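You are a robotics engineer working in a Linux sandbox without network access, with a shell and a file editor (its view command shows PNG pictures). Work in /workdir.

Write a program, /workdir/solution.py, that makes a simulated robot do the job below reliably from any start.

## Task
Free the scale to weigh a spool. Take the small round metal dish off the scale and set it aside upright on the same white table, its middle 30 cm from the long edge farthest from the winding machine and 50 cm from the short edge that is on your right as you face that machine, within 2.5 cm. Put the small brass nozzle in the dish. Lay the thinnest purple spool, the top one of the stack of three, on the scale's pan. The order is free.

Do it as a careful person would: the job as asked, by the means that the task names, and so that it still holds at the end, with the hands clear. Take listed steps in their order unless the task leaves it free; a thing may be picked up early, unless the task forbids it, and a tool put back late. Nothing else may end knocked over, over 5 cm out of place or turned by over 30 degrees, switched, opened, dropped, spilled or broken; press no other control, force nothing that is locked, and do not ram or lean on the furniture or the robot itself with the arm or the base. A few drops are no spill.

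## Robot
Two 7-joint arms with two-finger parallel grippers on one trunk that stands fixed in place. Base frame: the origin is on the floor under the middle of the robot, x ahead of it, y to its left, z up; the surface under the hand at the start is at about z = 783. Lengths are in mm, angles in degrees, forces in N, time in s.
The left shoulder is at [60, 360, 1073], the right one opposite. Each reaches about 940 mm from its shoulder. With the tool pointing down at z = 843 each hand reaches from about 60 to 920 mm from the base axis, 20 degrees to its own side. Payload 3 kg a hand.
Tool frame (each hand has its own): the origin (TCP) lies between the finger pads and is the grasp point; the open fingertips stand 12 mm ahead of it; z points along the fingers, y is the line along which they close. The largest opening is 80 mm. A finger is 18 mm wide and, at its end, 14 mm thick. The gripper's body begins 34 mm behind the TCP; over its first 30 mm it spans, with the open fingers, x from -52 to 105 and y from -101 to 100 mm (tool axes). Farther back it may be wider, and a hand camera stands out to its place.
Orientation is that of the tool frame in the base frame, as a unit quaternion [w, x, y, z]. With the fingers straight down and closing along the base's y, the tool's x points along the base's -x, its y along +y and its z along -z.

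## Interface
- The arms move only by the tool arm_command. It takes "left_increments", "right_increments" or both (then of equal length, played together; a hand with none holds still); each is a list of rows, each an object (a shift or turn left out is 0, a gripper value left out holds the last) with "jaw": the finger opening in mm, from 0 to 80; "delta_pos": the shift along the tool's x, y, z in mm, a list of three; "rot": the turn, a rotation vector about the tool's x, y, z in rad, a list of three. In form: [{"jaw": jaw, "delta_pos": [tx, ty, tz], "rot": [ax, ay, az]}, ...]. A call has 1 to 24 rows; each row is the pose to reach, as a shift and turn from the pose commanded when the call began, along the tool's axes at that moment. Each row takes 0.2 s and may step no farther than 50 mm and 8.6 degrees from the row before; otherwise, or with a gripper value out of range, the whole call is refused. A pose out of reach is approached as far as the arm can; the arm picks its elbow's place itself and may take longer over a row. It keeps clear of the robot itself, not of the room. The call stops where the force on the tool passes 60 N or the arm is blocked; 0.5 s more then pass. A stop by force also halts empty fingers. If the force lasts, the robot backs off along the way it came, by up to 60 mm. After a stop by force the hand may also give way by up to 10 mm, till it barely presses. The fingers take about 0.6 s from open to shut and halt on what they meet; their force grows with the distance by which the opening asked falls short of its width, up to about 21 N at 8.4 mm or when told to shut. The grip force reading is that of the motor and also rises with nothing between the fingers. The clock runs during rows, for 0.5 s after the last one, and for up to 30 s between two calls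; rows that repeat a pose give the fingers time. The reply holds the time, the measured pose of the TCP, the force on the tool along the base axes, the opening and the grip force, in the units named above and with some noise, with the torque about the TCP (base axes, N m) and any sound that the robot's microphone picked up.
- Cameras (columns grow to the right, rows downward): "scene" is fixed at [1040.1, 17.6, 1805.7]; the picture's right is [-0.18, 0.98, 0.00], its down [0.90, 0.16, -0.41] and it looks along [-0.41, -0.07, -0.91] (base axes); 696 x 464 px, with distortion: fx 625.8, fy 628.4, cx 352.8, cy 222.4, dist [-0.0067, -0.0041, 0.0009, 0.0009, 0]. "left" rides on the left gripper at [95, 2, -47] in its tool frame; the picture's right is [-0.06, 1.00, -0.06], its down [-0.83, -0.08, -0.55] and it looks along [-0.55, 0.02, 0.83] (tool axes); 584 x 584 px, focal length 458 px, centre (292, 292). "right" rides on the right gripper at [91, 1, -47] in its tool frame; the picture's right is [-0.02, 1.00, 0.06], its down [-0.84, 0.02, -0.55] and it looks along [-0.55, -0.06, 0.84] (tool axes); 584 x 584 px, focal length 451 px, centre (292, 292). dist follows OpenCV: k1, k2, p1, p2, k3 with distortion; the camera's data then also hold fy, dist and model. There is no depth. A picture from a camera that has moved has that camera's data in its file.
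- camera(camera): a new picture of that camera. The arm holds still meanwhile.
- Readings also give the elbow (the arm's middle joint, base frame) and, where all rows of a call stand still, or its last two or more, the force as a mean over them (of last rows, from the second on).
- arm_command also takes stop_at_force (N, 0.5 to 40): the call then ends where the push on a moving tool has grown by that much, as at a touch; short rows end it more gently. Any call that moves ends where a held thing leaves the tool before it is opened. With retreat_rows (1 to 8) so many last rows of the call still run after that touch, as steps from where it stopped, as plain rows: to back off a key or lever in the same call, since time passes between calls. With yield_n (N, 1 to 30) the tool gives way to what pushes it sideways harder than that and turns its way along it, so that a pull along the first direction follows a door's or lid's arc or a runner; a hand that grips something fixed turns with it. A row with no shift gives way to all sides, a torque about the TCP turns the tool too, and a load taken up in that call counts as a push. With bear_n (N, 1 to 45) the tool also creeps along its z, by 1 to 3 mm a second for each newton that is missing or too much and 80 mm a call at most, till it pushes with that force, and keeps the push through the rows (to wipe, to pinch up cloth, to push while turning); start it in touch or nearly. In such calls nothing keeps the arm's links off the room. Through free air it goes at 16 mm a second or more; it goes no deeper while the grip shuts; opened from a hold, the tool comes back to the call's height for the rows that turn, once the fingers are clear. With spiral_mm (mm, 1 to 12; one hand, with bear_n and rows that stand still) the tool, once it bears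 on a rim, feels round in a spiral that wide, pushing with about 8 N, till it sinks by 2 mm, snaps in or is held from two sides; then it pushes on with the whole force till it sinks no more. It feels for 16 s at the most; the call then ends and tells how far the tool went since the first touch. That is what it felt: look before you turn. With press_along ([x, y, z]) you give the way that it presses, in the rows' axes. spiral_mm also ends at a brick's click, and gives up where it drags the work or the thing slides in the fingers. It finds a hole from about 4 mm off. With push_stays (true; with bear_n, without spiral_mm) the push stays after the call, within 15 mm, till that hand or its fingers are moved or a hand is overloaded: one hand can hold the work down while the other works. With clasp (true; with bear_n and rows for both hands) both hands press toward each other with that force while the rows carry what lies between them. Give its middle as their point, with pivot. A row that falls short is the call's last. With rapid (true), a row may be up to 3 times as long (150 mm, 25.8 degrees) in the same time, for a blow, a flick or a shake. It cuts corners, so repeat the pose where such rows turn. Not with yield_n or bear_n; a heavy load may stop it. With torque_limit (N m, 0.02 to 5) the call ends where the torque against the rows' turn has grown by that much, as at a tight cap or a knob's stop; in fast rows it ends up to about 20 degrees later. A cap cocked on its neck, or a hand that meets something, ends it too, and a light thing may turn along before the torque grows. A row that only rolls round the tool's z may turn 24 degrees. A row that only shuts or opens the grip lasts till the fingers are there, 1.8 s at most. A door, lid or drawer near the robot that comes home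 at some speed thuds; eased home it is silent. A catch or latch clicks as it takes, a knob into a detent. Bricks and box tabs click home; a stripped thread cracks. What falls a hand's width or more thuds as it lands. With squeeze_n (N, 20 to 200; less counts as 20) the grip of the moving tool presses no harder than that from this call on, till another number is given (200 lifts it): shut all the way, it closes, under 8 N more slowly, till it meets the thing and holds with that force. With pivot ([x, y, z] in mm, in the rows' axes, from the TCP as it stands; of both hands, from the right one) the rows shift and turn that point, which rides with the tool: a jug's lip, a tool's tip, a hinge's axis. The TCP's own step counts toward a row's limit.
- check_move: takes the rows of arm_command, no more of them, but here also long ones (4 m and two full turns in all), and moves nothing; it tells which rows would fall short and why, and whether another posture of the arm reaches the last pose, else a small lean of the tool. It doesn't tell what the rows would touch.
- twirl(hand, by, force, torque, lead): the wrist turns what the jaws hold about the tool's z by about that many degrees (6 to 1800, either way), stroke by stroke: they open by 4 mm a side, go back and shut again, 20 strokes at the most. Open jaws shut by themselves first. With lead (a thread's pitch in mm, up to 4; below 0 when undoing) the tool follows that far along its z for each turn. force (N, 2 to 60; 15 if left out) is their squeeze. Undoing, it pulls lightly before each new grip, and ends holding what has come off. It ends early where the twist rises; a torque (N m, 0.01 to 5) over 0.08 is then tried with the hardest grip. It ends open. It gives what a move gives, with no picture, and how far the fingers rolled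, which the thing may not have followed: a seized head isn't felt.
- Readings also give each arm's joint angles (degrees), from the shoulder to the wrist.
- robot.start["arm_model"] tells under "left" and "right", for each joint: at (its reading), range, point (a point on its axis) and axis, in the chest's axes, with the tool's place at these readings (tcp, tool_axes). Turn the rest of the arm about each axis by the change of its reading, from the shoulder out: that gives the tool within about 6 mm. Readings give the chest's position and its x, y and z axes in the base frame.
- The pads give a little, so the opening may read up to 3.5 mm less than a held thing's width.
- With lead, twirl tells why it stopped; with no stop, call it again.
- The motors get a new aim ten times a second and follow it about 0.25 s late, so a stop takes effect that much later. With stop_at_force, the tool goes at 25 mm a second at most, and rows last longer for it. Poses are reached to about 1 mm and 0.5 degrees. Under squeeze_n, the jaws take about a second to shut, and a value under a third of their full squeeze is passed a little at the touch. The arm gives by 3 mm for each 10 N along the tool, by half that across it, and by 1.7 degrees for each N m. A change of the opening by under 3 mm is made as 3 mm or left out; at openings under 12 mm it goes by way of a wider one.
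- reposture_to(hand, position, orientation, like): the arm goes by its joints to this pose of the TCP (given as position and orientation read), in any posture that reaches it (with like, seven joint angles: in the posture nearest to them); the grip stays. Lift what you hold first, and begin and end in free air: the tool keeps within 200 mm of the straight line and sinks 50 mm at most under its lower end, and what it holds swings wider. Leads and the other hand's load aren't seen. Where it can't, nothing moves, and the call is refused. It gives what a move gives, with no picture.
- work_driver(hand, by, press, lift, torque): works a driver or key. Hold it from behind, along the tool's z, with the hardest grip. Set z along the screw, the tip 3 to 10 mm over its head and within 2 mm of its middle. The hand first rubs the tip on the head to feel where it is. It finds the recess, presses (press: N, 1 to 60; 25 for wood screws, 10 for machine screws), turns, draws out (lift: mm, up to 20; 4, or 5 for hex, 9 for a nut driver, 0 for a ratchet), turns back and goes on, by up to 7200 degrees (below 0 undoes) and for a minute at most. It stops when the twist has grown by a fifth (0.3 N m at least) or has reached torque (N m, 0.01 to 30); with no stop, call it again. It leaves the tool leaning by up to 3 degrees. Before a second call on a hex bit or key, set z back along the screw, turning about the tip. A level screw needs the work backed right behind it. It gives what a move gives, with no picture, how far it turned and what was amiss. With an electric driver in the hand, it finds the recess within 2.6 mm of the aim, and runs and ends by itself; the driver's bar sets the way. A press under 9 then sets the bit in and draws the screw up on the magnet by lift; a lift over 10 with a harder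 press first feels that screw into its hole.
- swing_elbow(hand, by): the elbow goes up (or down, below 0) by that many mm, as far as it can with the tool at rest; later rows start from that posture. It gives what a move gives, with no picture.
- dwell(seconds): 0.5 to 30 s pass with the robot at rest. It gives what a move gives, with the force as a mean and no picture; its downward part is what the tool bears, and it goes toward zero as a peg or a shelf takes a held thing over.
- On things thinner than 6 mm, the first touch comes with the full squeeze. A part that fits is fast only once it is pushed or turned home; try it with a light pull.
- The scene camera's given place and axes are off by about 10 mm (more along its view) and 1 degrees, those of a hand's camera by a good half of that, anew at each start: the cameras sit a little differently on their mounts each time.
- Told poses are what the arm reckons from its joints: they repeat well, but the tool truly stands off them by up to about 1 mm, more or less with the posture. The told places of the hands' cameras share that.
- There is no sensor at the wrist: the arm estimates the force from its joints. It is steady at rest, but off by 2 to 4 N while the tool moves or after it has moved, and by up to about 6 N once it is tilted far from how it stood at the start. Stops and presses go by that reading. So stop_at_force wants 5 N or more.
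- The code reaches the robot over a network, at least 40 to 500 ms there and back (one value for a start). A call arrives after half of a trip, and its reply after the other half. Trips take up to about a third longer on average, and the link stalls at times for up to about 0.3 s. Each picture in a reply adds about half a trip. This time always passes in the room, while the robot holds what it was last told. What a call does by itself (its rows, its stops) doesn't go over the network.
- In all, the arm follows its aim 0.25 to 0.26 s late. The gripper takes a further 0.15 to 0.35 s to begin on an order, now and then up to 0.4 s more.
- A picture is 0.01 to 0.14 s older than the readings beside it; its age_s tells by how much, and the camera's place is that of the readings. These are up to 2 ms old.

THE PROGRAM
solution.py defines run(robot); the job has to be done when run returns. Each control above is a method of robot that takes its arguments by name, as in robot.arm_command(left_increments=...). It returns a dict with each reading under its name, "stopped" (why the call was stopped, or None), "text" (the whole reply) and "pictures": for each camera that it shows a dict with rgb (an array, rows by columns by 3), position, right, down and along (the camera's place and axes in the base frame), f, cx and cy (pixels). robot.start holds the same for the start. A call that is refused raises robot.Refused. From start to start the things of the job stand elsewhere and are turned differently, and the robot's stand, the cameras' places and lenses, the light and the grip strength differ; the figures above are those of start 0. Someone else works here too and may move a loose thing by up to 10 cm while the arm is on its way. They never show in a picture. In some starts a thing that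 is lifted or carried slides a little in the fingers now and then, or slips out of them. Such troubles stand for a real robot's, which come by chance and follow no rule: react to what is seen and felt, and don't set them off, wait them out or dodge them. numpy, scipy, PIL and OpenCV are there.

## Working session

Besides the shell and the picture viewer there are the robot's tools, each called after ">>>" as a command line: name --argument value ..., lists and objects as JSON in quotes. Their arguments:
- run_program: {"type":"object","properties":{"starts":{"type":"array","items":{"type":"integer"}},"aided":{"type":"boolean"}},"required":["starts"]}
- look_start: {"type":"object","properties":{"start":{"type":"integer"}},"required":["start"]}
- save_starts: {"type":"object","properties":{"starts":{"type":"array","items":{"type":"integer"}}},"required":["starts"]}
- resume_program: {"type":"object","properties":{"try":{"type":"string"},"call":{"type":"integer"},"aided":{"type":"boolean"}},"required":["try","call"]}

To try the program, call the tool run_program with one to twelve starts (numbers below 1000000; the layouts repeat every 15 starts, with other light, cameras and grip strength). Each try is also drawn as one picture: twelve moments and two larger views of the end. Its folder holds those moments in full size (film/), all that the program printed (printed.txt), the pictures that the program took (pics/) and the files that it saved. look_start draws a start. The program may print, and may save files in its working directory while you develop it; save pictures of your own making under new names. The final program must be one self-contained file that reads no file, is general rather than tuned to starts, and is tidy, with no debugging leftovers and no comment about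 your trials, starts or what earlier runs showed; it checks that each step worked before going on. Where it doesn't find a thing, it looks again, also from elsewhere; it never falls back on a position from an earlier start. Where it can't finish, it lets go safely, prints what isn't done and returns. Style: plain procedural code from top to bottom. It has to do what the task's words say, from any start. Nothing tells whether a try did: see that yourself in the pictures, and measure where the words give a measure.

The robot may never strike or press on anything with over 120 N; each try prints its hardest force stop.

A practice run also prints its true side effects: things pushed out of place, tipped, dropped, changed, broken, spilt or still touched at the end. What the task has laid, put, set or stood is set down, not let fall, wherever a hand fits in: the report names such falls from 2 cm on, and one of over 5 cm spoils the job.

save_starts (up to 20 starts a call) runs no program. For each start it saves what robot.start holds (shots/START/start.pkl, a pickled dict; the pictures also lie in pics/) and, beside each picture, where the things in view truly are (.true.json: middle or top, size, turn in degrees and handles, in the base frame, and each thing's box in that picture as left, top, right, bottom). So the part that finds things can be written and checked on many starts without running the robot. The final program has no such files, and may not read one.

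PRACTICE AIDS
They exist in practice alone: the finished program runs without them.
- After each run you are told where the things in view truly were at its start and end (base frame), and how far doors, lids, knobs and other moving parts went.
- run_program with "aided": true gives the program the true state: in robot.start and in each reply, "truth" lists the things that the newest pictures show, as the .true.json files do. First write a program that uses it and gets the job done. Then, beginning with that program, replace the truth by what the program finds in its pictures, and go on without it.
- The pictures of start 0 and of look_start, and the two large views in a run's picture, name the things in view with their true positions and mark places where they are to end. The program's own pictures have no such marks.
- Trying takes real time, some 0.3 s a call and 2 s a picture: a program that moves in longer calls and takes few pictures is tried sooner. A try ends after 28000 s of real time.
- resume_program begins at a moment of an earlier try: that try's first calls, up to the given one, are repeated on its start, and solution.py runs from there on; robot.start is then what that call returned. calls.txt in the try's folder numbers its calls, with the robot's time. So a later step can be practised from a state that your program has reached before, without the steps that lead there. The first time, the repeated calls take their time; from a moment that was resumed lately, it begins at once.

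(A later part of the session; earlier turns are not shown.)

```bash
cd /workdir && cat src/e_look.py src/f_task.py
```

```text
# ---------------------------------------------------------------- what stands where

def level(s):
    return s["table"]["corner"][2]


def as_solid(s, name):
    """The upright cylinder that holds one of the three things, however it lies."""
    thing = s[name]
    radius, height = SIZES[name]
    normal = thing["axes"][:, 2]
    if name == "nozzle":
        return solid(thing["centre"] + 10 * normal, thing["centre"][2] + height - NOZZLE_HEX / 2, radius)
    top = thing["centre"][2] + radius * np.hypot(*normal[:2]) + height * max(-normal[2], 0)
    return solid(thing["centre"] - height / 2 * normal, top, radius)


def obstacles(s, without=None):
    """All that is known to be in the way. Before the survey, that is all the room over the table."""
    if "scale" not in s:
        return [solid((0, 0), ROUGH_TABLE_HEIGHT + STACK_HEIGHT + 20, 5000)]
    table, pan, axes = s["table"], s["scale"]["centre"], s["scale"]["axes"]
    wall = table["corner"] + table["axes"][:, 0] * (table["depth"] + MACHINE_GAP + 500)
    solids = [solid((0, 0), level(s), 5000),
              solid(wall, np.inf, 0, (500, 3000), table["yaw"]),
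              solid(pan, pan[2], 5, PAN_HALF, bearing(axes[:, 0])),
              solid(pan - 135 * axes[:, 1], pan[2] - 15, 0, (118, 20), bearing(axes[:, 0])),
              solid(pan - 170 * axes[:, 1], pan[2] - 36, 0, (118, 17), bearing(axes[:, 0]))]
    if "stack" in s:
        solids += [solid(s["stack"]["centre"], s["stack"]["centre"][2], SPOOL_RIM + 10),
                   solid(s["stack"]["centre"], level(s) + BIG_SPOOL_HEIGHT, BIG_SPOOL_RIM + 18)]
    if "big spool" in s:
        solids.append(solid(s["big spool"]["centre"], s["big spool"]["centre"][2], BIG_SPOOL_RIM + 2))
    return solids + [as_solid(s, name) for name in SIZES if name in s and name != without]


def dish_spot(s):
    return s["table"]["corner"] + s["table"]["axes"] @ [FROM_LONG_EDGE, FROM_SHORT_EDGE, 0]


def within_pan(s, place):
    """How far inside the pan's outline a place lies."""
    return np.min(PAN_HALF - np.abs((place - s["scale"]["centre"]) @ s["scale"]["axes"])[..., :2], -1)


def within_table(s, place):
    """How far inside the table's long edges and its right edge a place lies."""
    ahead, leftward, _ = ((place - s["table"]["corner"]) @ s["table"]["axes"]).T
    return np.min([ahead, s["table"]["depth"] - ahead, leftward], 0)


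def in_place(s, name):
    """Whether a thing, as last seen, is where the job wants it."""
    if name not in s or not s[name]["seen"]:
        return False
    centre, tilt = s[name]["centre"], tilt_of(s[name]["axes"][:, 2])
    if name == "dish":
        return (flat_distance(centre, dish_spot(s)) < GOAL_TOLERANCE - 7 and tilt < 5
                and abs(centre[2] - DISH_HEIGHT - level(s)) < 8)
    if name == "spool":
        return (within_pan(s, centre) > SPOOL_RIM and tilt < 5
                and abs(centre[2] - SPOOL_HEIGHT - s["scale"]["centre"][2]) < 8)
    return "dish" in s and flat_distance(centre, s["dish"]["centre"]) < DISH_FLOOR - 6


# ---------------------------------------------------------------- looking

def use(s, hand):
    """Make this the working hand, and park the other."""
    if s["hand"] != hand:
        park(s, s["hand"])
        s["hand"] = hand


def sweep(s, stations, spread=0.0):
    """Pictures from a list of stations; with `spread`, from that much higher and farther out."""
    views = []
    for hand, x, y, distance, heading, lean in stations:
        use(s, hand)
        axes = tool_axes(SIDE[hand] * heading, lean)
        lens, along = s["mount"][hand]
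        aim = np.array([x - spread / 2, y + np.sign(y) * spread, ROUGH_TABLE_HEIGHT])
        travel(s, hand, aim - axes @ (lens + (distance + spread) * along), axes, 80)
        views.append(take(s, hand))
    return views


def close_looks(s, aim, distance, sides=(-0.24, 0.24)):
    """Pictures of a place from above, taken side by side by the hand that gets there best."""
    options = np.array(list(itertools.product((0, 20, 40, 70), (20, 26, 32, 38, 44), (0, 30, 60, 100))))
    plans = []
    for hand in SIDE:
        out = bearing(aim - s["shoulder"][hand])
        axes = tool_axes(out + SIDE[hand] * options[:, 0], options[:, 1])
        lens, along = s["mount"][hand]
        places = [aim - axes @ (lens + distance * (along + [0, side, 0])) - options[:, 2:] * direction(out)
                  for side in sides]
        cost = (np.max([pose_cost(s, hand, p, axes, obstacles(s)) for p in places], 0)
                + np.abs(options - [0, 32, 0]) @ [0.01, 0.03, 0.02] + 0.8 * (hand != s["hand"]))
        k = cost.argmin()
        plans.append((cost[k], hand, [p[k] for p in places], axes[k]))
    _, hand, places, axes = min(plans, key=lambda plan: plan[0])
    use(s, hand)
    views = []
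    for place in places:
        travel(s, hand, place, axes, 80)
        views.append(take(s, hand))
    return views


def rest_heights(s, name):
    """The heights that a thing's top has when it lies flat on the table, the pan or the stack."""
    stack = s["stack"]["centre"][2] if "stack" in s else level(s) + STACK_HEIGHT - SPOOL_HEIGHT
    supports = [level(s), s["scale"]["centre"][2]] + [stack] * (name == "spool")
    return np.array(supports) + SIZES[name][1]


def find_anywhere(s, views, name):
    """The best match for a thing over the whole table, or None."""
    if name == "nozzle":
        found = [fit_nozzle(s, [view for view in views if shows(view, spot)], spot)
                 for spot in brass_spots(s, views)]
        return max(found, key=lambda nozzle: nozzle["fit"], default=None)
    centres = np.vstack([table_grid(s, top - level(s), 6).reshape(-1, 3) for top in rest_heights(s, name)])
    return fit_wire(s, views, name, centres, np.eye(3), (3, 4, 4, 0, 0.01))


def find_near(s, views, name, aim):
    """The best match for a thing near a place: lying flat if that fits, or else at any tilt."""
    if name == "nozzle":
        return find_anywhere(s, views, name)
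    tops = rest_heights(s, name)
    thing = fit_wire(s, views, name, around(aim, 130, 5, tops), np.eye(3), (2.5, 3, 0, 0, 0.01))
    count = 3000 if thing["fit"] > SURE_FIT else 300000
    centres = thing["centre"] + s["random"].normal(size=(count, 3)) * 3
    normals = unit(UP + s["random"].normal(size=(count, 3)) * 0.1)
    if thing["fit"] <= SURE_FIT:
        wild = count - 3000
        centres[:wild] = s["random"].normal([*aim[:2], 0], [55, 55, 0], (wild, 3))
        centres[:wild, 2] = s["random"].uniform(level(s), tops.max() + 10, wild)
        normals[:wild] = unit(0.9 * UP + s["random"].normal(size=(wild, 3)) * 0.6)
    tilted = fit_wire(s, views, name, centres, tipping(normals), (3, 4, 5, 0, 0.01))
    DEV("fits", name, thing["centre"], round(thing["fit"], 2), tilted["centre"], round(tilted["fit"], 2), round(tilt_of(tilted["axes"][:, 2])))
    if tilted["fit"] > thing["fit"] + 0.04 and tilt_of(tilted["axes"][:, 2]) > 6:
        return tilted
    nearest = tops[np.abs(tops - thing["centre"][2]).argmin()]
    if abs(nearest - thing["centre"][2]) < 7:
        thing["centre"][2] = (thing["centre"][2] + 2 * nearest) / 3
    return thing


def locate(s, name):
    """Look closely where a thing should be, and all over the table if it isn't there."""
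    thing = s.get(name)
    if thing:
        thing["seen"] = False
    for attempt in range(7):
        if thing is None or attempt in (3, 5):
            thing = find_anywhere(s, sweep(s, OVERHEAD_STATIONS, 12 * attempt), name)
            if thing is None:
                continue
        aim = thing["centre"]
        wide = attempt in (1, 4, 6) and thing["fit"] < GOOD_FIT[name]
        views = close_looks(s, aim, LOOK_DISTANCE[name] + 90 * wide)
        found = find_near(s, views, name, aim)
        DEV("locate", name, attempt, found and (found["centre"], round(found["fit"], 2), round(tilt_of(found["axes"][:, 2])), round(found["size"], 3)), TRUE(name))
        if found and found["fit"] > GOOD_FIT[name] and flat_distance(found["centre"], aim) < 40:
            s[name] = dict(found, seen=True, views=views)
            return True
        thing = found if found and found["fit"] > 0.75 * GOOD_FIT[name] else dict(thing, fit=0)
    return False


def survey(s):
    """Look the table over, calibrate the cameras, and find the table, the scale and the things."""
    views = [make_view(s, camera, picture) for camera, picture in s["reading"]["pictures"].items()]
    overhead = []
    for spread in (0, 60, 120):
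        for hand in ("right", "left"):
            views += sweep(s, [(hand, x, SIDE[hand] * y, *rest) for x, y, *rest in SLANTED_STATIONS], spread)
            fresh = sweep(s, [station for station in OVERHEAD_STATIONS if station[0] == hand], spread)
            views, overhead = views + fresh, overhead + fresh
        height = calibrate(s, views)
        if height is None:
            continue
        for camera in s["camera error"]:
            pixels = np.vstack([v["rgb"][::4, ::4].reshape(-1, 3) for v in views if v["camera"] == camera])
            s["white"][camera] = np.median(pixels[pixels.min(1) >= np.median(pixels.min(1))], 0)
        s["table"] = find_table(s, overhead, height)
        scale = s["table"] and find_scale(s, overhead)
        if not scale or scale["fit"] < GOOD_FIT["scale"]:
            continue
        s["scale"] = scale
        spool = fit_wire(s, overhead, "spool", table_grid(s, STACK_HEIGHT, 6).reshape(-1, 3), np.eye(3),
                         (3, 4, 0, 0, 0.01))
        DEV("survey", height, dish_spot(s), scale["centre"], round(scale["fit"], 2), spool["centre"], round(spool["fit"], 2))
        if spool["fit"] < GOOD_FIT["scale"]:
            del s["scale"]
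            continue
        s["spool"] = dict(spool, seen=False)
        s["stack"] = {"centre": spool["centre"] - SPOOL_HEIGHT * UP}
        big = fit_wire(s, overhead, "big spool", table_grid(s, BIG_SPOOL_HEIGHT, 6).reshape(-1, 3),
                       np.eye(3), (3, 3, 0, 0, 0.01))
        DEV("big", big["centre"], round(big["fit"], 2))
        if big["fit"] > GOOD_FIT["big spool"]:
            s["big spool"] = big
        for name in ("dish", "nozzle"):
            thing = find_anywhere(s, overhead, name)
            if thing:
                s[name] = dict(thing, seen=False)
        return True
    return False


def still_there(s, hand, name, centre, axes):
    """Whether a new picture by this hand's camera shows the thing at that pose."""
    view = take(s, hand)
    if name == "nozzle":
        nozzle = fit_nozzle(s, [view], centre)
        DEV("still", name, round(nozzle["fit"], 2), nozzle["centre"] - centre, TRUE(name))
        return nozzle["fit"] > 0.3 and flat_distance(nozzle["centre"], centre) < 6
    fit = wire_fit([view], WIRES[name], centre[None], axes[None] * s[name]["size"], 4.5)[0]
    DEV("still", name, round(fit, 2), centre, TRUE(name))
    return fit > 0.45


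# ---------------------------------------------------------------- choosing a grip

def grips(s, name):
    """Ways to take a thing as it lies: tool places, tool axes, and what each costs."""
    thing = s[name]
    normal = thing["axes"][:, 2]
    if name == "nozzle":
        standing = tilt_of(normal) < 45
        square = (bearing(thing["axes"][:, 0]) + np.arange(0, 360, 60) if standing
                  else bearing(normal) + np.array([0, 180]))
        heading, askew, lean = np.array(list(itertools.product(square, (0, -8, 8), range(-20, 51, 5)))).T
        axes = tool_axes(heading + askew, lean)
        above = 12 * axes[:, 2, 2] * -1 + 9 * np.abs(axes[:, 2, 0]) - (5.0 if standing else 9.0)
        places = thing["centre"] + axes[:, :, 2] * (above / axes[:, 2, 2])[:, None]
        return places, axes, np.abs(lean - 5) / 30 + np.abs(askew) / 10
    depths, leans = ((13, 8), (-15, 0, 8, 16, 22, 28, 34, 40)) if name == "dish" else ((18, 9), range(-18, 25, 6))
    heading, side, lean, depth = np.array(list(itertools.product(range(0, 360, 15), (1, -1), leans, depths))).T
    taper = (DISH_RIM - DISH_FLOOR) / DISH_HEIGHT if name == "dish" else 0
    radius = DISH_RIM - 0.5 if name == "dish" else (SPOOL_RIM + SPOOL_HOLE) / 2
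    axes = tool_axes(heading, lean, -side * np.degrees(np.arctan(taper)))
    places = ((side * (radius * thing["size"] - taper * depth))[:, None] * direction(heading + 90.0)
              - depth[:, None] * UP)
    cost = (np.abs(lean) / 30 + (depths[0] - depth) / 8
            + shortfall(clearance(carried(HAND, places, axes), [solid((0, 0), 0, SIZES[name][0])]), 8, 3))
    return thing["centre"] + places @ tipping(normal).T, tipping(normal) @ axes, cost


def fingers(opening):
    """The fingers' outlines as points in the tool frame."""
    return np.array([(x, side * (opening / 2 + y), z, 0) for side in (1, -1) for x in (-9, 0, 9)
                     for y, z in ((0, 12), (7, 12), (14, 12), (20, -8), (25, -30))], float)


def clutter(s, name, points):
    """For each set of points, the share that lies on edges in the last pictures of a thing."""
    busy = 0.0
    for view in s[name]["views"]:
        column, row = (np.clip(p, 0, min(view["clear"].shape) - 1).astype(int) for p in project(view, points))
        busy = busy + ((edge_gaps(view).min(0)[row, column] < 20) | (view["clear"][row, column] == 0))
    return busy.mean(-1) / len(s[name]["views"])


def destinations(s, name, aside):
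    """Where a thing's centre may go, each with a cost: its goal, or else a spot to regrip it at."""
    centre, pan = s[name]["centre"], s["scale"]["centre"]
    radius, height = SIZES[name]
    if name == "spool":
        return [(pan + height * UP - back * unit(pan * [1, 1, 0]), back / 8) for back in (0, 8, 16)]
    if name == "dish":
        goals = [(dish_spot(s) + height * UP, 0)]
        spots = np.vstack([around(pan, 45, 45, [pan[2] + height]),
                           around(dish_spot(s), 30, 30, [level(s) + height])])
    else:
        goals = [] if aside else [(np.array([*s["dish"]["centre"][:2], centre[2] + 1]), 0)]
        spots = around(centre, 90, 30, [centre[2]])
        footprints = spots[:, None] + around((0, 0), 30, 10, [0])
        free = (clearance(np.insert(spots, 3, 0, axis=1)[:, None], obstacles(s, name)[1:]) > 45)
        spots = spots[free & (clutter(s, name, footprints) < 0.1) & (flat_distance(spots, dish_spot(s)) > 100)
                      & (within_table(s, spots) > 50)]
    reach = np.min([flat_distance(np.vstack([spots, centre]), shoulder) for shoulder in s["shoulder"].values()], 0)
    order = [k for k in np.argsort(reach[:-1]) if aside or reach[k] < reach[-1] - 25][:4]
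    return goals + [(spots[k], 30 + reach[k] / 100) for k in order]


def plan_move(s, name, aside):
    """The best hand, grip and set-down pose for a thing, or None if there is none."""
    thing, solids = s[name], obstacles(s, name)
    places, axes, cost = grips(s, name)
    tips = carried(fingers(OPENING[name]), places, axes)
    cost = cost + np.maximum(4 - clearance(tips, solids[1:]), 0)
    if name == "nozzle":
        cost = cost + 12 * clutter(s, name, carried(fingers(OPENING[name] + 4) * [1.3, 1, 0, 0], places, axes)[..., :3])
    upright = np.eye(3) if name == "nozzle" else tipping(thing["axes"][:, 2]).T
    spins = turn(np.arange(0, 360, 15.0)) @ upright
    best = {"cost": INFEASIBLE}
    for hand in SIDE:
        taking = (cost + pose_cost(s, hand, places, axes, solids) + 0.5 * (hand != s["hand"])
                  + 0.3 * pose_cost(s, hand, places + 40 * UP, axes, solids))
        usable = np.argsort(taking)[:min(150, np.sum(taking < INFEASIBLE))]
        grip, spin = np.repeat(usable, len(spins)), np.tile(spins, (len(usable), 1, 1))
        for target, extra in destinations(s, name, aside):
            if not len(usable) or extra > best["cost"]:
                continue
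            ends = target + (spin @ (places[grip] - thing["centre"])[..., None])[..., 0]
            end_axes = spin @ axes[grip]
            total = taking[grip] + extra
            if name == "nozzle" and not extra:
                # Leaning fingers need more of the dish's width: centre them, and lean little.
                ends = ends + 18 * end_axes[:, :, 2] * [1, 1, 0]
                total = total + shortfall(tilt_of(-end_axes[:, :, 2]), 8, 21)
            swing = np.abs(tool_angles(hand, end_axes) - tool_angles(hand, axes[grip]))[:, 0]
            total = total + pose_cost(s, hand, ends, end_axes, solids) + swing / 150
            k = total.argmin()
            if total[k] < best["cost"]:
                best = {"cost": total[k], "hand": hand, "grip": (places[grip[k]], axes[grip[k]]),
                        "end": (ends[k], end_axes[k]), "into dish": name == "nozzle" and not extra}
    DEV("plan", name, round(best["cost"], 2), "hand" in best and (best["hand"], best["grip"][0], tool_angles(best["hand"], best["grip"][1]), best["end"][0], tool_angles(best["hand"], best["end"][1])))
    return best if "hand" in best else None


# ---------------------------------------------------------------- taking and setting down

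def gap_fits(s, hand, name):
    low, high = HELD_GAP[name]
    return low <= s["reading"][hand + "_finger_gap"] <= high


def withdraw(s, hand, opening):
    """Open the fingers that far and draw them back along their length."""
    set_jaw(s, hand, opening)
    s["holding"] = None
    shift(s, hand, -55 * tool_pose(s, hand)[1][:, 2], 7)


def grasp(s, hand, name, place, axes):
    """Close in on a thing, seeing on the way that it is still there, and grip it."""
    thing, along = s[name], axes[:, 2]
    if not travel(s, hand, place - 70 * along, axes, OPENING[name]):
        return False
    for short in (APPROACH[name], 0):
        for _ in range(2):
            if not follow(s, hand, [place - short * along], [axes], 4, stop_at_force=8):
                break
        arrived = np.linalg.norm(tool_pose(s, hand)[0] - place + short * along) < 4
        if not (arrived and still_there(s, hand, name, thing["centre"], thing["axes"])):
            follow(s, hand, [place - 70 * along], [axes], 12)
            return False
    set_jaw(s, hand, 0)
    DEV("gripped", name, s["reading"][hand + "_finger_gap"], s["reading"][hand + "_grip_force"])
    if not gap_fits(s, hand, name):
        withdraw(s, hand, OPENING[name])
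        return False
    s["holding"] = hand
    return True


def carry(s, hand, name, load, place, axes):
    """Carry the held thing low to above a pose. Returns whether it is still held there."""
    solids = obstacles(s, name) + [solid((0, 0), level(s) + LOW_THINGS, 5000)]
    places, turns = route(s, hand, place, axes, solids, load, CARRY_MARGIN[name])
    stopped = follow(s, hand, places[:1], turns[:1], 6) or follow(s, hand, places, turns, 16)
    DEV("carried", name, stopped, s["reading"][hand + "_finger_gap"], s["reading"][hand + "_grip_force"], tool_pose(s, hand)[0], s["reading"][hand + "_joint angles"])
    return not stopped and gap_fits(s, hand, name)


def lower(s, hand, place):
    """Let the held thing down toward a place till it is felt to bear on something."""
    axes = tool_pose(s, hand)[1]
    if tool_pose(s, hand)[0][2] > place[2] + 14:
        follow(s, hand, [place + 10 * UP], [axes], 3.5, stop_at_force=7)
    for _ in range(3):
        before = tool_pose(s, hand)[0][2]
        stopped = follow(s, hand, [place - 3 * UP], [axes], 1.5, stop_at_force=7)
        now = tool_pose(s, hand)[0][2]
        DEV("lowered", round(now - place[2], 1), bool(stopped), s["reading"][hand + "_ft_force"], s["reading"][hand + "_finger_gap"])
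        if not stopped or now < place[2] + 3 or now > before - 4:
            break


def move_thing(s, name, aside=False):
    """One try at taking a thing that has just been located to its place."""
    plan = plan_move(s, name, aside)
    if plan is None:
        return
    hand, thing = plan["hand"], s[name]
    use(s, hand)
    thing["seen"] = False
    if not grasp(s, hand, name, *plan["grip"]):
        return
    start, start_axes = tool_pose(s, hand)
    in_hand = (thing["centre"] - start) @ start_axes
    radius, height = SIZES[name]
    if name == "nozzle":
        foot = circle(radius + 10, level(s) - thing["centre"][2], 8)[:, :3]
    else:
        foot = np.vstack([circle(r, -height, 16) for r in (radius, radius / 2)])[:, :3] @ thing["axes"].T
    load = np.insert(in_hand + foot @ start_axes, 3, 0, axis=1)
    end = plan["end"]
    held = carry(s, hand, name, load, *end)
    if held and plan["into dish"] and not still_there(s, hand, "dish", s["dish"]["centre"], s["dish"]["axes"]):
        s["dish"]["seen"] = False
        end = start, start_axes
        held = carry(s, hand, name, load, *end)
    here, now = tool_pose(s, hand)
    if held:
        lower(s, hand, end[0])
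    elif gap_fits(s, hand, name) and "left the tool" not in str(s["reading"]["stopped"]):
        lower(s, hand, here - (carried(load, here[None], now[None])[0, :, 2].min() - level(s)) * UP)
    here, now = tool_pose(s, hand)
    thing["centre"], thing["axes"] = here + now @ in_hand, now @ start_axes.T @ thing["axes"]
    gap = s["reading"][hand + "_finger_gap"]
    withdraw(s, hand, gap + 6 if name == "nozzle" else OPENING[name])


# ---------------------------------------------------------------- the job

def settle(s, name):
    """Look at a thing and move it till it is seen in its place. Returns whether it had to move."""
    for tries in range(MOST_TRIES + 1):
        if name != "dish" and not ready_for(s, name):
            break
        if not locate(s, name) or in_place(s, name) or tries == MOST_TRIES:
            break
        if name == "dish" and "nozzle" in s and flat_distance(s["nozzle"]["centre"], dish_spot(s)) < 70 \
                and locate(s, "nozzle") and not in_place(s, "nozzle"):
            move_thing(s, "nozzle", aside=True)
        else:
            move_thing(s, name)
    return tries > 0


def ready_for(s, name):
    """The nozzle needs the dish at its spot, and the spool needs it off the pan."""
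    if name == "nozzle":
        return in_place(s, "dish")
    return "dish" in s and within_pan(s, s["dish"]["centre"]) < -DISH_RIM


def run(robot):
    start = robot.start
    s = {"robot": robot, "reading": start, "hand": "right", "holding": None, "white": {},
         "camera error": {camera: np.zeros(6) for camera in ("left", "right", "scene")},
         "random": np.random.default_rng(0), "shoulder": {}, "mount": {}}
    for hand in SIDE:
        here, now = tool_pose(s, hand)
        picture = start["pictures"][hand]
        s["mount"][hand] = (picture["position"] - here) @ now, picture["along"] @ now
        s["shoulder"][hand] = (np.array(start["arm_model"][hand]["point"][0]) @ start["chest axes"]
                               + start["chest position"])
    try:
        if survey(s):
            # The last round only looks: it ends the job when it finds nothing left to move.
            for _ in range(MOST_ROUNDS):
                if not any([settle(s, name) for name in STEPS]):
                    break
    except robot.Refused as refusal:
        print("A move was refused:", refusal)
    try:
        if s["holding"]:
            here = tool_pose(s, s["holding"])[0]
            lower(s, s["holding"], np.array([*here[:2], level(s) + 15]))
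            withdraw(s, s["holding"], s["reading"][s["holding"] + "_finger_gap"] + 20)
        park(s, s["hand"])
    except robot.Refused as refusal:
        print("The hand could not be taken clear:", refusal)
    for name, step in STEPS.items():
        print("Done:" if in_place(s, name) else "Not done:", step)
```

```bash
cd /workdir && cat src/c_camera.py src/d_see.py src/dev.py
```

```text
# ---------------------------------------------------------------- pictures and calibration

def project(view, points):
    """Pixel columns and rows of points in the base frame."""
    local = (points - view["place"].astype(points.dtype)) @ view["axes"].astype(points.dtype)
    depth = np.maximum(local[..., 2], 1.0)
    return (view["cx"] + view["f"] * local[..., 0] / depth,
            view["cy"] + view["f"] * local[..., 1] / depth)


def shows(view, point):
    column, row = np.array(project(view, point)).astype(int)
    rows, columns = view["clear"].shape
    return 0 <= row < rows and 0 <= column < columns and view["clear"][row, column] > 0


def on_level(view, columns, rows, height):
    """Where the rays through these pixels meet the level plane at this height."""
    local = np.stack(np.broadcast_arrays(columns - view["cx"], rows - view["cy"], view["f"]), -1)
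    rays = local @ view["axes"].T
    return view["place"] + rays * (height - view["place"][2]) / rays[..., 2:]


def correct(view, error):
    """Set a view's pose from the told one and its camera's mounting error (shift and turn)."""
    place, axes = view["told"]
    view["place"] = place + axes @ error[:3]
    view["axes"] = axes @ cv2.Rodrigues(np.radians(error[3:]))[0]


def make_view(s, camera, picture):
    """A picture freed of distortion, with its pose and a mask of what the fingers leave clear."""
    rgb, f, cx, cy = np.asarray(picture["rgb"]), picture["f"], picture["cx"], picture["cy"]
    if "dist" in picture:
        lens = np.array([[f, 0, cx], [0, picture["fy"], cy], [0, 0, 1]])
        plain = np.array([[f, 0, cx], [0, f, cy], [0, 0, 1]])
        rgb = cv2.undistort(rgb, lens, np.array(picture["dist"], float), None, plain)
    axes = np.column_stack([picture["right"], picture["down"], picture["along"]])
    view = {"camera": camera, "rgb": rgb, "f": float(f), "cx": float(cx), "cy": float(cy),
            "told": (np.array(picture["position"], float), axes)}
    correct(view, s["camera error"][camera])
    view["clear"] = np.pad(np.ones(np.array(rgb.shape[:2]) - 8, np.uint8), 4)
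    if camera in SIDE:
        here, now = tool_pose(s, camera)
        half = s["reading"][camera + "_finger_gap"] / 2
        finger = np.array([(x, half + y, z) for x in (-13, 13)
                           for y, z in ((-3, 15), (19, 15), (-3, -34), (36, -34))], float)
        for side in (1, -1):
            pixels = np.column_stack(project(view, here + (finger * [1, side, 1]) @ now.T))
            cv2.fillConvexPoly(view["clear"], cv2.convexHull(pixels.astype(np.int32)), 0)
    return view


def take(s, camera):
    return make_view(s, camera, s["robot"].camera(camera=camera)["pictures"][camera])


def level_grid(low, high, height, pitch):
    """Points of a level map: its rows run along x and its columns along y."""
    x, y = np.mgrid[low[0]:high[0]:pitch, low[1]:high[1]:pitch]
    return np.dstack([x, y, np.full(x.shape, height)]).astype(np.float32)


def flatten(view, grid):
    """The picture as a map over these points, and where that map is valid."""
    columns, rows = project(view, grid)
    return (cv2.remap(view["rgb"].astype(np.float32), columns, rows, cv2.INTER_LINEAR,
                      borderMode=cv2.BORDER_REPLICATE),
            cv2.remap(view["clear"], columns, rows, cv2.INTER_NEAREST))


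def table_matches(views, height, reach):
    """Patches of the table top that two views share: (view, view, pixels, pixels) for each pair."""
    pitch, half = 1.5, 15
    grid = level_grid(*WORK_AREA, height, pitch)
    maps = []
    for view in views:
        rgb, valid = flatten(view, grid)
        grey = np.log(rgb.mean(-1) + 20)
        detail = cv2.GaussianBlur(grey, (0, 0), 1.1) - cv2.GaussianBlur(grey, (0, 0), 6)
        valid = cv2.erode(valid, np.ones((2 * half + 9,) * 2, np.uint8), borderValue=0)
        maps.append((np.pad(detail, reach), valid))
    matches = []
    for a, b in itertools.combinations(range(len(views)), 2):
        shared = np.argwhere((maps[a][1] & maps[b][1])[::22, ::22]) * 22
        pairs = []
        for row, column in shared:
            i, j, size = row - half, column - half, 2 * half + 1
            patch = maps[a][0][i + reach:i + reach + size, j + reach:j + reach + size]
            window = maps[b][0][i:i + size + 2 * reach, j:j + size + 2 * reach]
            fit = cv2.matchTemplate(window, patch, cv2.TM_CCOEFF_NORMED)
            u, v = np.unravel_index(fit.argmax(), fit.shape)
            if fit[u, v] < 0.7 or not (2 < u < 2 * reach - 2 and 2 < v < 2 * reach - 2):
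                continue
            peak = fit[u - 1:u + 2, v - 1:v + 2].copy()
            fit[u - 3:u + 4, v - 3:v + 4] = 0
            if fit.max() < peak[1, 1] - 0.08:
                fine = [(p[2] - p[0]) / (4 * p[1] - 2 * p[0] - 2 * p[2] + 1e-9)
                        for p in (peak[:, 1], peak[1])]
                moved = pitch * np.array([u - reach + fine[0], v - reach + fine[1], 0])
                pairs.append((grid[row, column], grid[row, column] + moved))
        if pairs:
            pairs = np.array(pairs, float)
            matches.append((views[a], views[b],
                            project(views[a], pairs[:, 0]), project(views[b], pairs[:, 1])))
    return matches


def calibrate(s, views):
    """Find the cameras' mounting errors and the table's height from the table's own texture.

    Returns the table's height, or None if too few patches agree.
    """
    cameras = ("left", "right", "scene")
    spread = np.array(([5.0] * 3 + [0.5] * 3) * 2 + [10.0] * 3 + [1.0] * 3 + [20.0])

    def misses(unknowns, matches):
        s["camera error"] = dict(zip(cameras, unknowns[:-1].reshape(3, 6)))
        for view in views:
            correct(view, s["camera error"][view["camera"]])
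        height = ROUGH_TABLE_HEIGHT + unknowns[-1]
        return np.vstack([(on_level(a, *in_a, height) - on_level(b, *in_b, height))[:, :2]
                          for a, b, in_a, in_b in matches])

    def residuals(unknowns, matches, weights):
        return np.concatenate([(misses(unknowns, matches) * weights).ravel(), unknowns / spread])

    unknowns = np.zeros(len(spread))
    for reach, widths in ((32, (20, 10, 5, 3, 2, 2)), (8, (1.5, 1.0, 0.7, 0.7))):
        matches = table_matches(views, ROUGH_TABLE_HEIGHT + unknowns[-1], reach)
        if not matches:
            return None
        for width in widths:
            miss = np.linalg.norm(misses(unknowns, matches), axis=1, keepdims=True)
            weights = 0.7 / width / (1 + (miss / width) ** 2)
            unknowns = least_squares(residuals, unknowns, x_scale=spread, max_nfev=3,
                                     args=(matches, weights)).x
    agreeing = (np.linalg.norm(misses(unknowns, matches), axis=1) < 1.5).sum()
    DEV("calibration", agreeing, len(misses(unknowns, matches)), np.median(np.linalg.norm(misses(unknowns, matches), axis=1)).round(2), unknowns.round(1))
    return ROUGH_TABLE_HEIGHT + unknowns[-1] if agreeing > 60 else None


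# ---------------------------------------------------------------- fitting shapes to pictures

def circle(radius, height, count):
    """Part of a wire model: rows of a point and the edge's direction there."""
    angles = np.arange(count) * 360 / count + radius
    return np.hstack([radius * direction(angles) + height * UP, direction(angles + 90)])


def outline(corners, spacing):
    """A closed polygon as part of a wire model."""
    corners, rows = np.array(corners, float), []
    for a, b in zip(corners, np.roll(corners, -1, 0)):
        count = int(np.linalg.norm(b - a) / spacing) + 1
        rows += [[*(a + (b - a) * (k + 0.5) / count), *unit(b - a)] for k in range(count)]
    return np.array(rows)


# Each wire model has its origin in the middle of the thing's top.
WIRES = {
    "dish": np.vstack([circle(DISH_RIM, 0, 48), circle(DISH_FLOOR, 1 - DISH_HEIGHT, 36)]),
    "spool": np.vstack([circle(SPOOL_RIM - 0.5, -1, 36), circle(45.5, 0, 30),
                        circle(SPOOL_HOLE + 1, 0, 24)]),
    "big spool": np.vstack([circle(BIG_SPOOL_RIM - 1, -1, 36), circle(45.5, 0, 24),
                            circle(SPOOL_HOLE + 1, 0, 18)]),
    "scale": np.vstack([
        outline([(x * PAN_HALF[0], y * PAN_HALF[1], -1)
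                 for x, y in ((1, 1), (-1, 1), (-1, -1), (1, -1))], 14),
        outline([(110, -124, -21), (-110, -124, -21), (-110, -182, -57), (110, -182, -57)], 14)]),
}
EDGE_BINS = 12


def edge_gaps(view):
    """For each direction, every pixel's distance from an edge running that way, in 1/4 pixels."""
    if "gaps" not in view:
        grey = cv2.GaussianBlur(np.log(view["rgb"] @ np.float32([0.2, 0.6, 0.2]) + 25), (0, 0), 1.0)
        dx, dy = (1000 * cv2.Sobel(grey, cv2.CV_32F, k, 1 - k) for k in (1, 0))
        strong = max(5 * np.percentile(np.hypot(dx, dy), 40), 110)
        edges = cv2.Canny(dx.astype(np.int16), dy.astype(np.int16), 0.6 * strong, strong,
                          L2gradient=True) > 0
        way = np.arctan2(dx, -dy) * EDGE_BINS / np.pi
        layers = []
        for k in range(EDGE_BINS):
            these = edges & ((way - k + 1.1) % EDGE_BINS < 2.2)
            gap = cv2.distanceTransform(np.uint8(~these), cv2.DIST_L2, 3)
            layers.append(np.minimum(4 * gap, 255).astype(np.uint8))
        view["gaps"] = np.array(layers)
    return view["gaps"]


def wire_fit(views, wire, centres, frames, slack):
    """For each pose, the share of the wire in view that runs within `slack` mm of an edge."""
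    wire, shares = wire.astype(np.float32), []
    for first in range(0, len(centres), 4000):
        centre = centres[first:first + 4000].astype(np.float32)
        frame = frames[first:first + 4000].astype(np.float32).transpose(0, 2, 1)
        points = centre[:, None] + wire[:, :3] @ frame
        ahead = points + wire[:, 3:] @ frame
        hits, seen = 0.0, 0.0
        for view in views:
            (u, v), (u2, v2) = project(view, points), project(view, ahead)
            way = np.rint(np.arctan2(v2 - v, u2 - u) * (EDGE_BINS / np.pi)).astype(int) % EDGE_BINS
            row = np.clip(v + 0.5, 0, view["clear"].shape[0] - 1).astype(int)
            column = np.clip(u + 0.5, 0, view["clear"].shape[1] - 1).astype(int)
            pixels = slack * view["f"] / np.linalg.norm(centre - view["place"], axis=1)[:, None]
            off = edge_gaps(view)[way, row, column] / np.float32(4 * np.maximum(pixels, 2))
            clear = view["clear"][row, column]
            hits = hits + (clear * np.maximum(1 - off ** 2, 0)).sum(1)
            seen = seen + clear.sum(1)
        shares.append(hits / (seen + 0.15 * len(wire)))
    return np.concatenate(shares)


def refine(s, score, centres, frames, spread, rounds, tries):
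    """Improve each pose by ever smaller random changes, dropping the worst, and return the best.

    `spread` is the first size of the changes: level shift, height, tilt, turn and scale.
    """
    aside, height, tilt, yaw, size = spread
    for scale in np.geomspace(1, 0.06, rounds):
        noise = s["random"].normal(size=(len(centres), tries, 7)) * scale
        noise[:, 0] = 0
        noise = noise.reshape(-1, 7) * [aside, aside, height, tilt, tilt, yaw, size]
        centres = np.repeat(centres, tries, 0) + noise[:, :3]
        change = Rotation.from_rotvec(noise[:, 3:6], degrees=True).as_matrix()
        frames = change @ np.repeat(frames, tries, 0) * (1 + noise[:, 6, None, None])
        sizes = np.linalg.norm(frames[:, 0], axis=1)
        fits = score(centres, frames, scale) - 8 * (sizes - 1) ** 2
        best = fits.reshape(-1, tries).argmax(1) + np.arange(0, len(fits), tries)
        best = best[np.argsort(-fits[best])][:max(3, int(0.85 * len(best)))]
        centres, frames, sizes, fits = centres[best], frames[best], sizes[best], fits[best]
    return {"centre": centres[0], "axes": frames[0] / sizes[0], "size": sizes[0], "fit": fits[0]}


def fit_wire(s, views, name, centres, frames, spread):
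    """The pose of a wire model that fits the views best, searched for from all the given poses."""
    taken = [s[other]["centre"] for other in ("spool", "stack", "big spool")
             if other != name and other in s]

    def score(centres, frames, scale):
        wire = WIRES[name][::2] if scale > 1 else WIRES[name]
        fits = wire_fit(views, wire, centres, frames, max(5 * scale ** 0.6, 1.8))
        for centre in taken:
            fits[np.linalg.norm(centres - centre, axis=1) < 22] = 0
        return fits

    frames = np.broadcast_to(frames, (len(centres), 3, 3))
    best = np.argsort(-score(centres, frames, 1.4))[:30 + len(centres) // 2000]
    return refine(s, score, centres[best], frames[best], spread, 24, 40)


def around(centre, reach, pitch, heights):
    """Places in a square about a centre, at each of these heights."""
    centre = np.asarray(centre, float)[:2]
    return np.vstack([level_grid(centre - reach, centre + reach + 1, z, pitch).reshape(-1, 3)
                      for z in heights]).astype(float)


def balanced(s, view, rgb):
    """Colours as parts of the table's white, as that camera sees it."""
    return rgb / s["white"][view["camera"]]


def brass_pixels(colour):
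    red, green, blue = np.moveaxis(colour + 0.02, -1, 0)
    return (blue < 0.62 * red) & (green > 0.58 * red) & (green < red) & (green > 1.2 * blue) & (red > 0.15)


def nozzle_parts():
    """Corners of the nozzle's brass hexagon and of its dark cone, about the hexagon's middle."""
    corner, half = NOZZLE_FLATS / np.sqrt(3), NOZZLE_HEX / 2
    six, ten = direction(np.arange(6) * 60.0), direction(np.arange(10) * 36.0)
    return (np.vstack([corner * six - half * UP, corner * six + (half - 1) * UP]),
            np.vstack([11.3 * ten + half * UP, 3.5 * ten + (NOZZLE_HEIGHT - half) * UP]))


def fit_nozzle(s, views, near):
    """The nozzle's pose near a place, standing or lying, by drawing it over the pictures."""
    parts, crops = nozzle_parts(), []
    for view in views:
        half = int(50 * view["f"] / np.linalg.norm(near - view["place"]))
        corner = np.maximum(np.array(project(view, near)).astype(int) - half, 0)
        box = np.s_[corner[1]:corner[1] + 2 * half, corner[0]:corner[0] + 2 * half]
        colour = balanced(s, view, cv2.GaussianBlur(view["rgb"], (0, 0), 0.8))[box]
        brass = brass_pixels(colour)
        dark = (colour.max(-1) < 0.4) & ~brass
        gains = [np.where(brass, 1, np.where(dark, 0.2, -1)), np.where(dark, 1, np.where(brass, -0.3, -1))]
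        if brass.any():
            crops.append((view, corner, [np.float32(g * view["clear"][box]) for g in gains],
                          780 * (half / 50) ** 2))

    def agreement(centre, frame):
        total = 0.0
        for view, corner, gains, area in crops:
            drawing = np.zeros(gains[0].shape, np.uint8)
            for k in (0, 1) if frame[:, 2] @ (view["place"] - centre) > 0 else (1, 0):
                pixels = np.column_stack(project(view, centre + parts[k] @ frame.T)) - corner
                cv2.fillConvexPoly(drawing, cv2.convexHull(np.int32(16 * pixels)), k + 1, shift=4)
            total += (gains[0][drawing == 1].sum() + gains[1][drawing == 2].sum()) / area
        return total / max(len(views), 1)

    def score(centres, frames, _):
        return np.array([agreement(c, f) for c, f in zip(centres, frames)])

    found = []
    for tilt, height, yaws in ((0, NOZZLE_HEX / 2, range(0, 60, 15)),
                               (90, NOZZLE_FLATS / 2, range(0, 360, 45)),
                               (117, NOZZLE_FLATS / 2 + 1, range(0, 360, 45))):
        frames = turn(np.array(yaws)) @ Rotation.from_euler("x", tilt, degrees=True).as_matrix()
        centres = np.tile([*near[:2], s["table"]["corner"][2] + height], (len(frames), 1))
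        found.append(refine(s, score, centres, frames, (4, 0, 0, 15, 0.01), 18, 12))
    return max(found, key=lambda nozzle: nozzle["fit"])


def brass_spots(s, views):
    """Places on the table where the views show something brass-coloured, the likeliest first."""
    grid = table_grid(s, NOZZLE_HEX / 2, 2)
    votes, seen = 0.0, 0.0
    for view in views:
        rgb, valid = flatten(view, grid)
        votes, seen = votes + valid * brass_pixels(balanced(s, view, rgb)), seen + valid
    votes = cv2.GaussianBlur(votes / (seen + 0.5), (0, 0), 6, borderType=cv2.BORDER_CONSTANT)
    spots = []
    while votes.max() > 0.015 and len(spots) < 3:
        spots.append(grid.reshape(-1, 3)[votes.argmax()].astype(float))
        votes[flat_distance(grid, spots[-1]) < 45] = 0
    return spots


# ---------------------------------------------------------------- the table and the scale

def mosaic(s, views, grid, measure):
    """A measure of colour, averaged over the views at each grid point; NaN where none sees it."""
    total, seen = 0.0, 0.0
    for view in views:
        rgb, valid = flatten(view, grid)
        total, seen = total + valid * measure(balanced(s, view, rgb)), seen + valid
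    return np.where(seen > 0, total / np.maximum(seen, 1), np.nan)


def find_table(s, views, height):
    """The table's near right corner, its axes (toward the machine, and leftward) and its depth."""
    pitch = 1.5
    grid = level_grid(*WORK_AREA, height, pitch)
    white = mosaic(s, views, grid, lambda colour: np.clip((colour.min(-1) - 0.45) / 0.3, 0, 1))
    slope = np.nan_to_num(np.dstack(np.gradient(white)))
    steep = np.linalg.norm(slope, axis=-1) > 0.08
    points, slope = grid[steep][:, :2], slope[steep]
    offsets = np.arange(-1400.0, 1400.0)

    def edge(angle, beyond=-np.inf):
        """Length and offset of the longest straight edge with white toward `angle`."""
        inward = direction(angle)[:2]
        steps = np.histogram(points @ inward, np.append(offsets, 1400) - 0.5,
                             weights=slope @ inward * pitch)[0]
        steps = np.convolve(steps, [0.5, 0.9, 1, 0.9, 0.5], "same") * (-offsets > beyond)
        return steps.max(), offsets[steps.argmax()]

    yaw = max(np.arange(-30, 30, 0.1), key=lambda a: edge(a)[0] + edge(a + 90)[0])
    (near_length, near), (right_length, right) = edge(yaw), edge(yaw + 90)
    far_length, far = edge(yaw + 180, near + FROM_LONG_EDGE)
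    DEV("table", round(yaw, 1), np.round([near_length, right_length, far_length]), -far - near)
    if near_length < 300 or right_length < 200 or far_length < 150:
        return None
    axes = turn(yaw)
    return {"corner": axes @ [near, right, height], "axes": axes, "yaw": yaw, "depth": -far - near}


def table_grid(s, above, pitch):
    """Points all over the table's top, at this height above it."""
    table = s["table"]
    length = WORK_AREA[1][1] - table["corner"][1]
    grid = level_grid((8, 8), (table["depth"] - 8, min(length, 1200)), above, pitch)
    return np.float32(grid @ table["axes"].T + table["corner"])


def find_scale(s, views):
    """The middle of the scale's pan, searched for all round its dark front panel."""
    grid = table_grid(s, PAN_HEIGHT - 40, 4)
    dark = np.nan_to_num(mosaic(s, views, grid, lambda colour: colour.max(-1) < 0.4))
    dark = cv2.GaussianBlur(dark, (0, 0), 10, borderType=cv2.BORDER_CONSTANT)
    panel = grid.reshape(-1, 3)[dark.argmax()] + 40 * UP
    offsets = level_grid((-70, 115), (71, 191), 0, 7).reshape(-1, 3)
    frames = turn(np.arange(0, 360, 3.0))
    centres = panel + offsets @ frames.transpose(0, 2, 1)
    return fit_wire(s, views, "scale", centres.reshape(-1, 3), np.repeat(frames, len(offsets), 0),
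                    (3, 3, 0, 1.2, 0.01))


# ---- development logging
import pickle, sys, traceback
np.set_printoptions(precision=1, suppress=True, linewidth=250, legacy='1.25')
_LOG, _LAST, _OUT = [], {}, []
def DEV(*a): _OUT.append('%3d %5.0f ' % (len(_LOG), _LAST.get('t', 0)) + ' '.join(str(x) for x in a).replace('array', ''))
def TRUE(name):
    n = {'dish': 'sample pan', 'spool': 'filament spool', 'nozzle': 'brass nozzle'}[name]
    return ''.join('TRUE %s %s' % (t['centre'], t['tilt']) for t in _LAST.get('truth') or [] if t['name'] == n and (name != 'spool' or max(t['size'][:2]) < 167 or t['tilt'] > 3))
_make_view, _command, _run = make_view, command, run
def make_view(s, camera, picture):
    f = sys._getframe(2); f2 = f.f_back
    _LOG.append({**picture, 'cam': camera, 'tag': 'survey' if 'scale' not in s else f.f_code.co_name + ':' + str(f.f_locals.get('name', f2.f_locals.get('name'))), 'truth': _LAST.get('truth') or [],
                 'reading': {k: v for k, v in s['reading'].items() if k not in ('pictures', 'truth', 'arm_model')},
                 'state': pickle.loads(pickle.dumps({k: ({a: b for a, b in v.items() if a != 'views'} if isinstance(v, dict) else v) for k, v in s.items() if k not in ('robot', 'reading')}))})
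    return _make_view(s, camera, picture)
def take(s, camera):
    r = s['robot'].camera(camera=camera); _LAST['truth'] = r.get('truth')
    return make_view(s, camera, r['pictures'][camera])
def command(s, hand, rows, **o):
    r = _command(s, hand, rows, **o); _LAST['t'] = s['reading']['time_s']
    snd = [l for l in s['reading']['text'].split('\n') if 'sound' in l or 'heard' in l or 'thud' in l]
    if (r and 'as much as was asked' not in r) or snd: DEV('STOP', sys._getframe(2).f_code.co_name, r and r[:90], snd, s['reading'][hand + '_position'])
    return r
def run(robot):
    _LAST['truth'] = robot.start.get('truth')
    try: _run(robot)
    finally:
        pickle.dump(_LOG, open('log.pkl', 'wb')); open('dev.txt', 'w').write('\n'.join(_OUT) + '\n')
```

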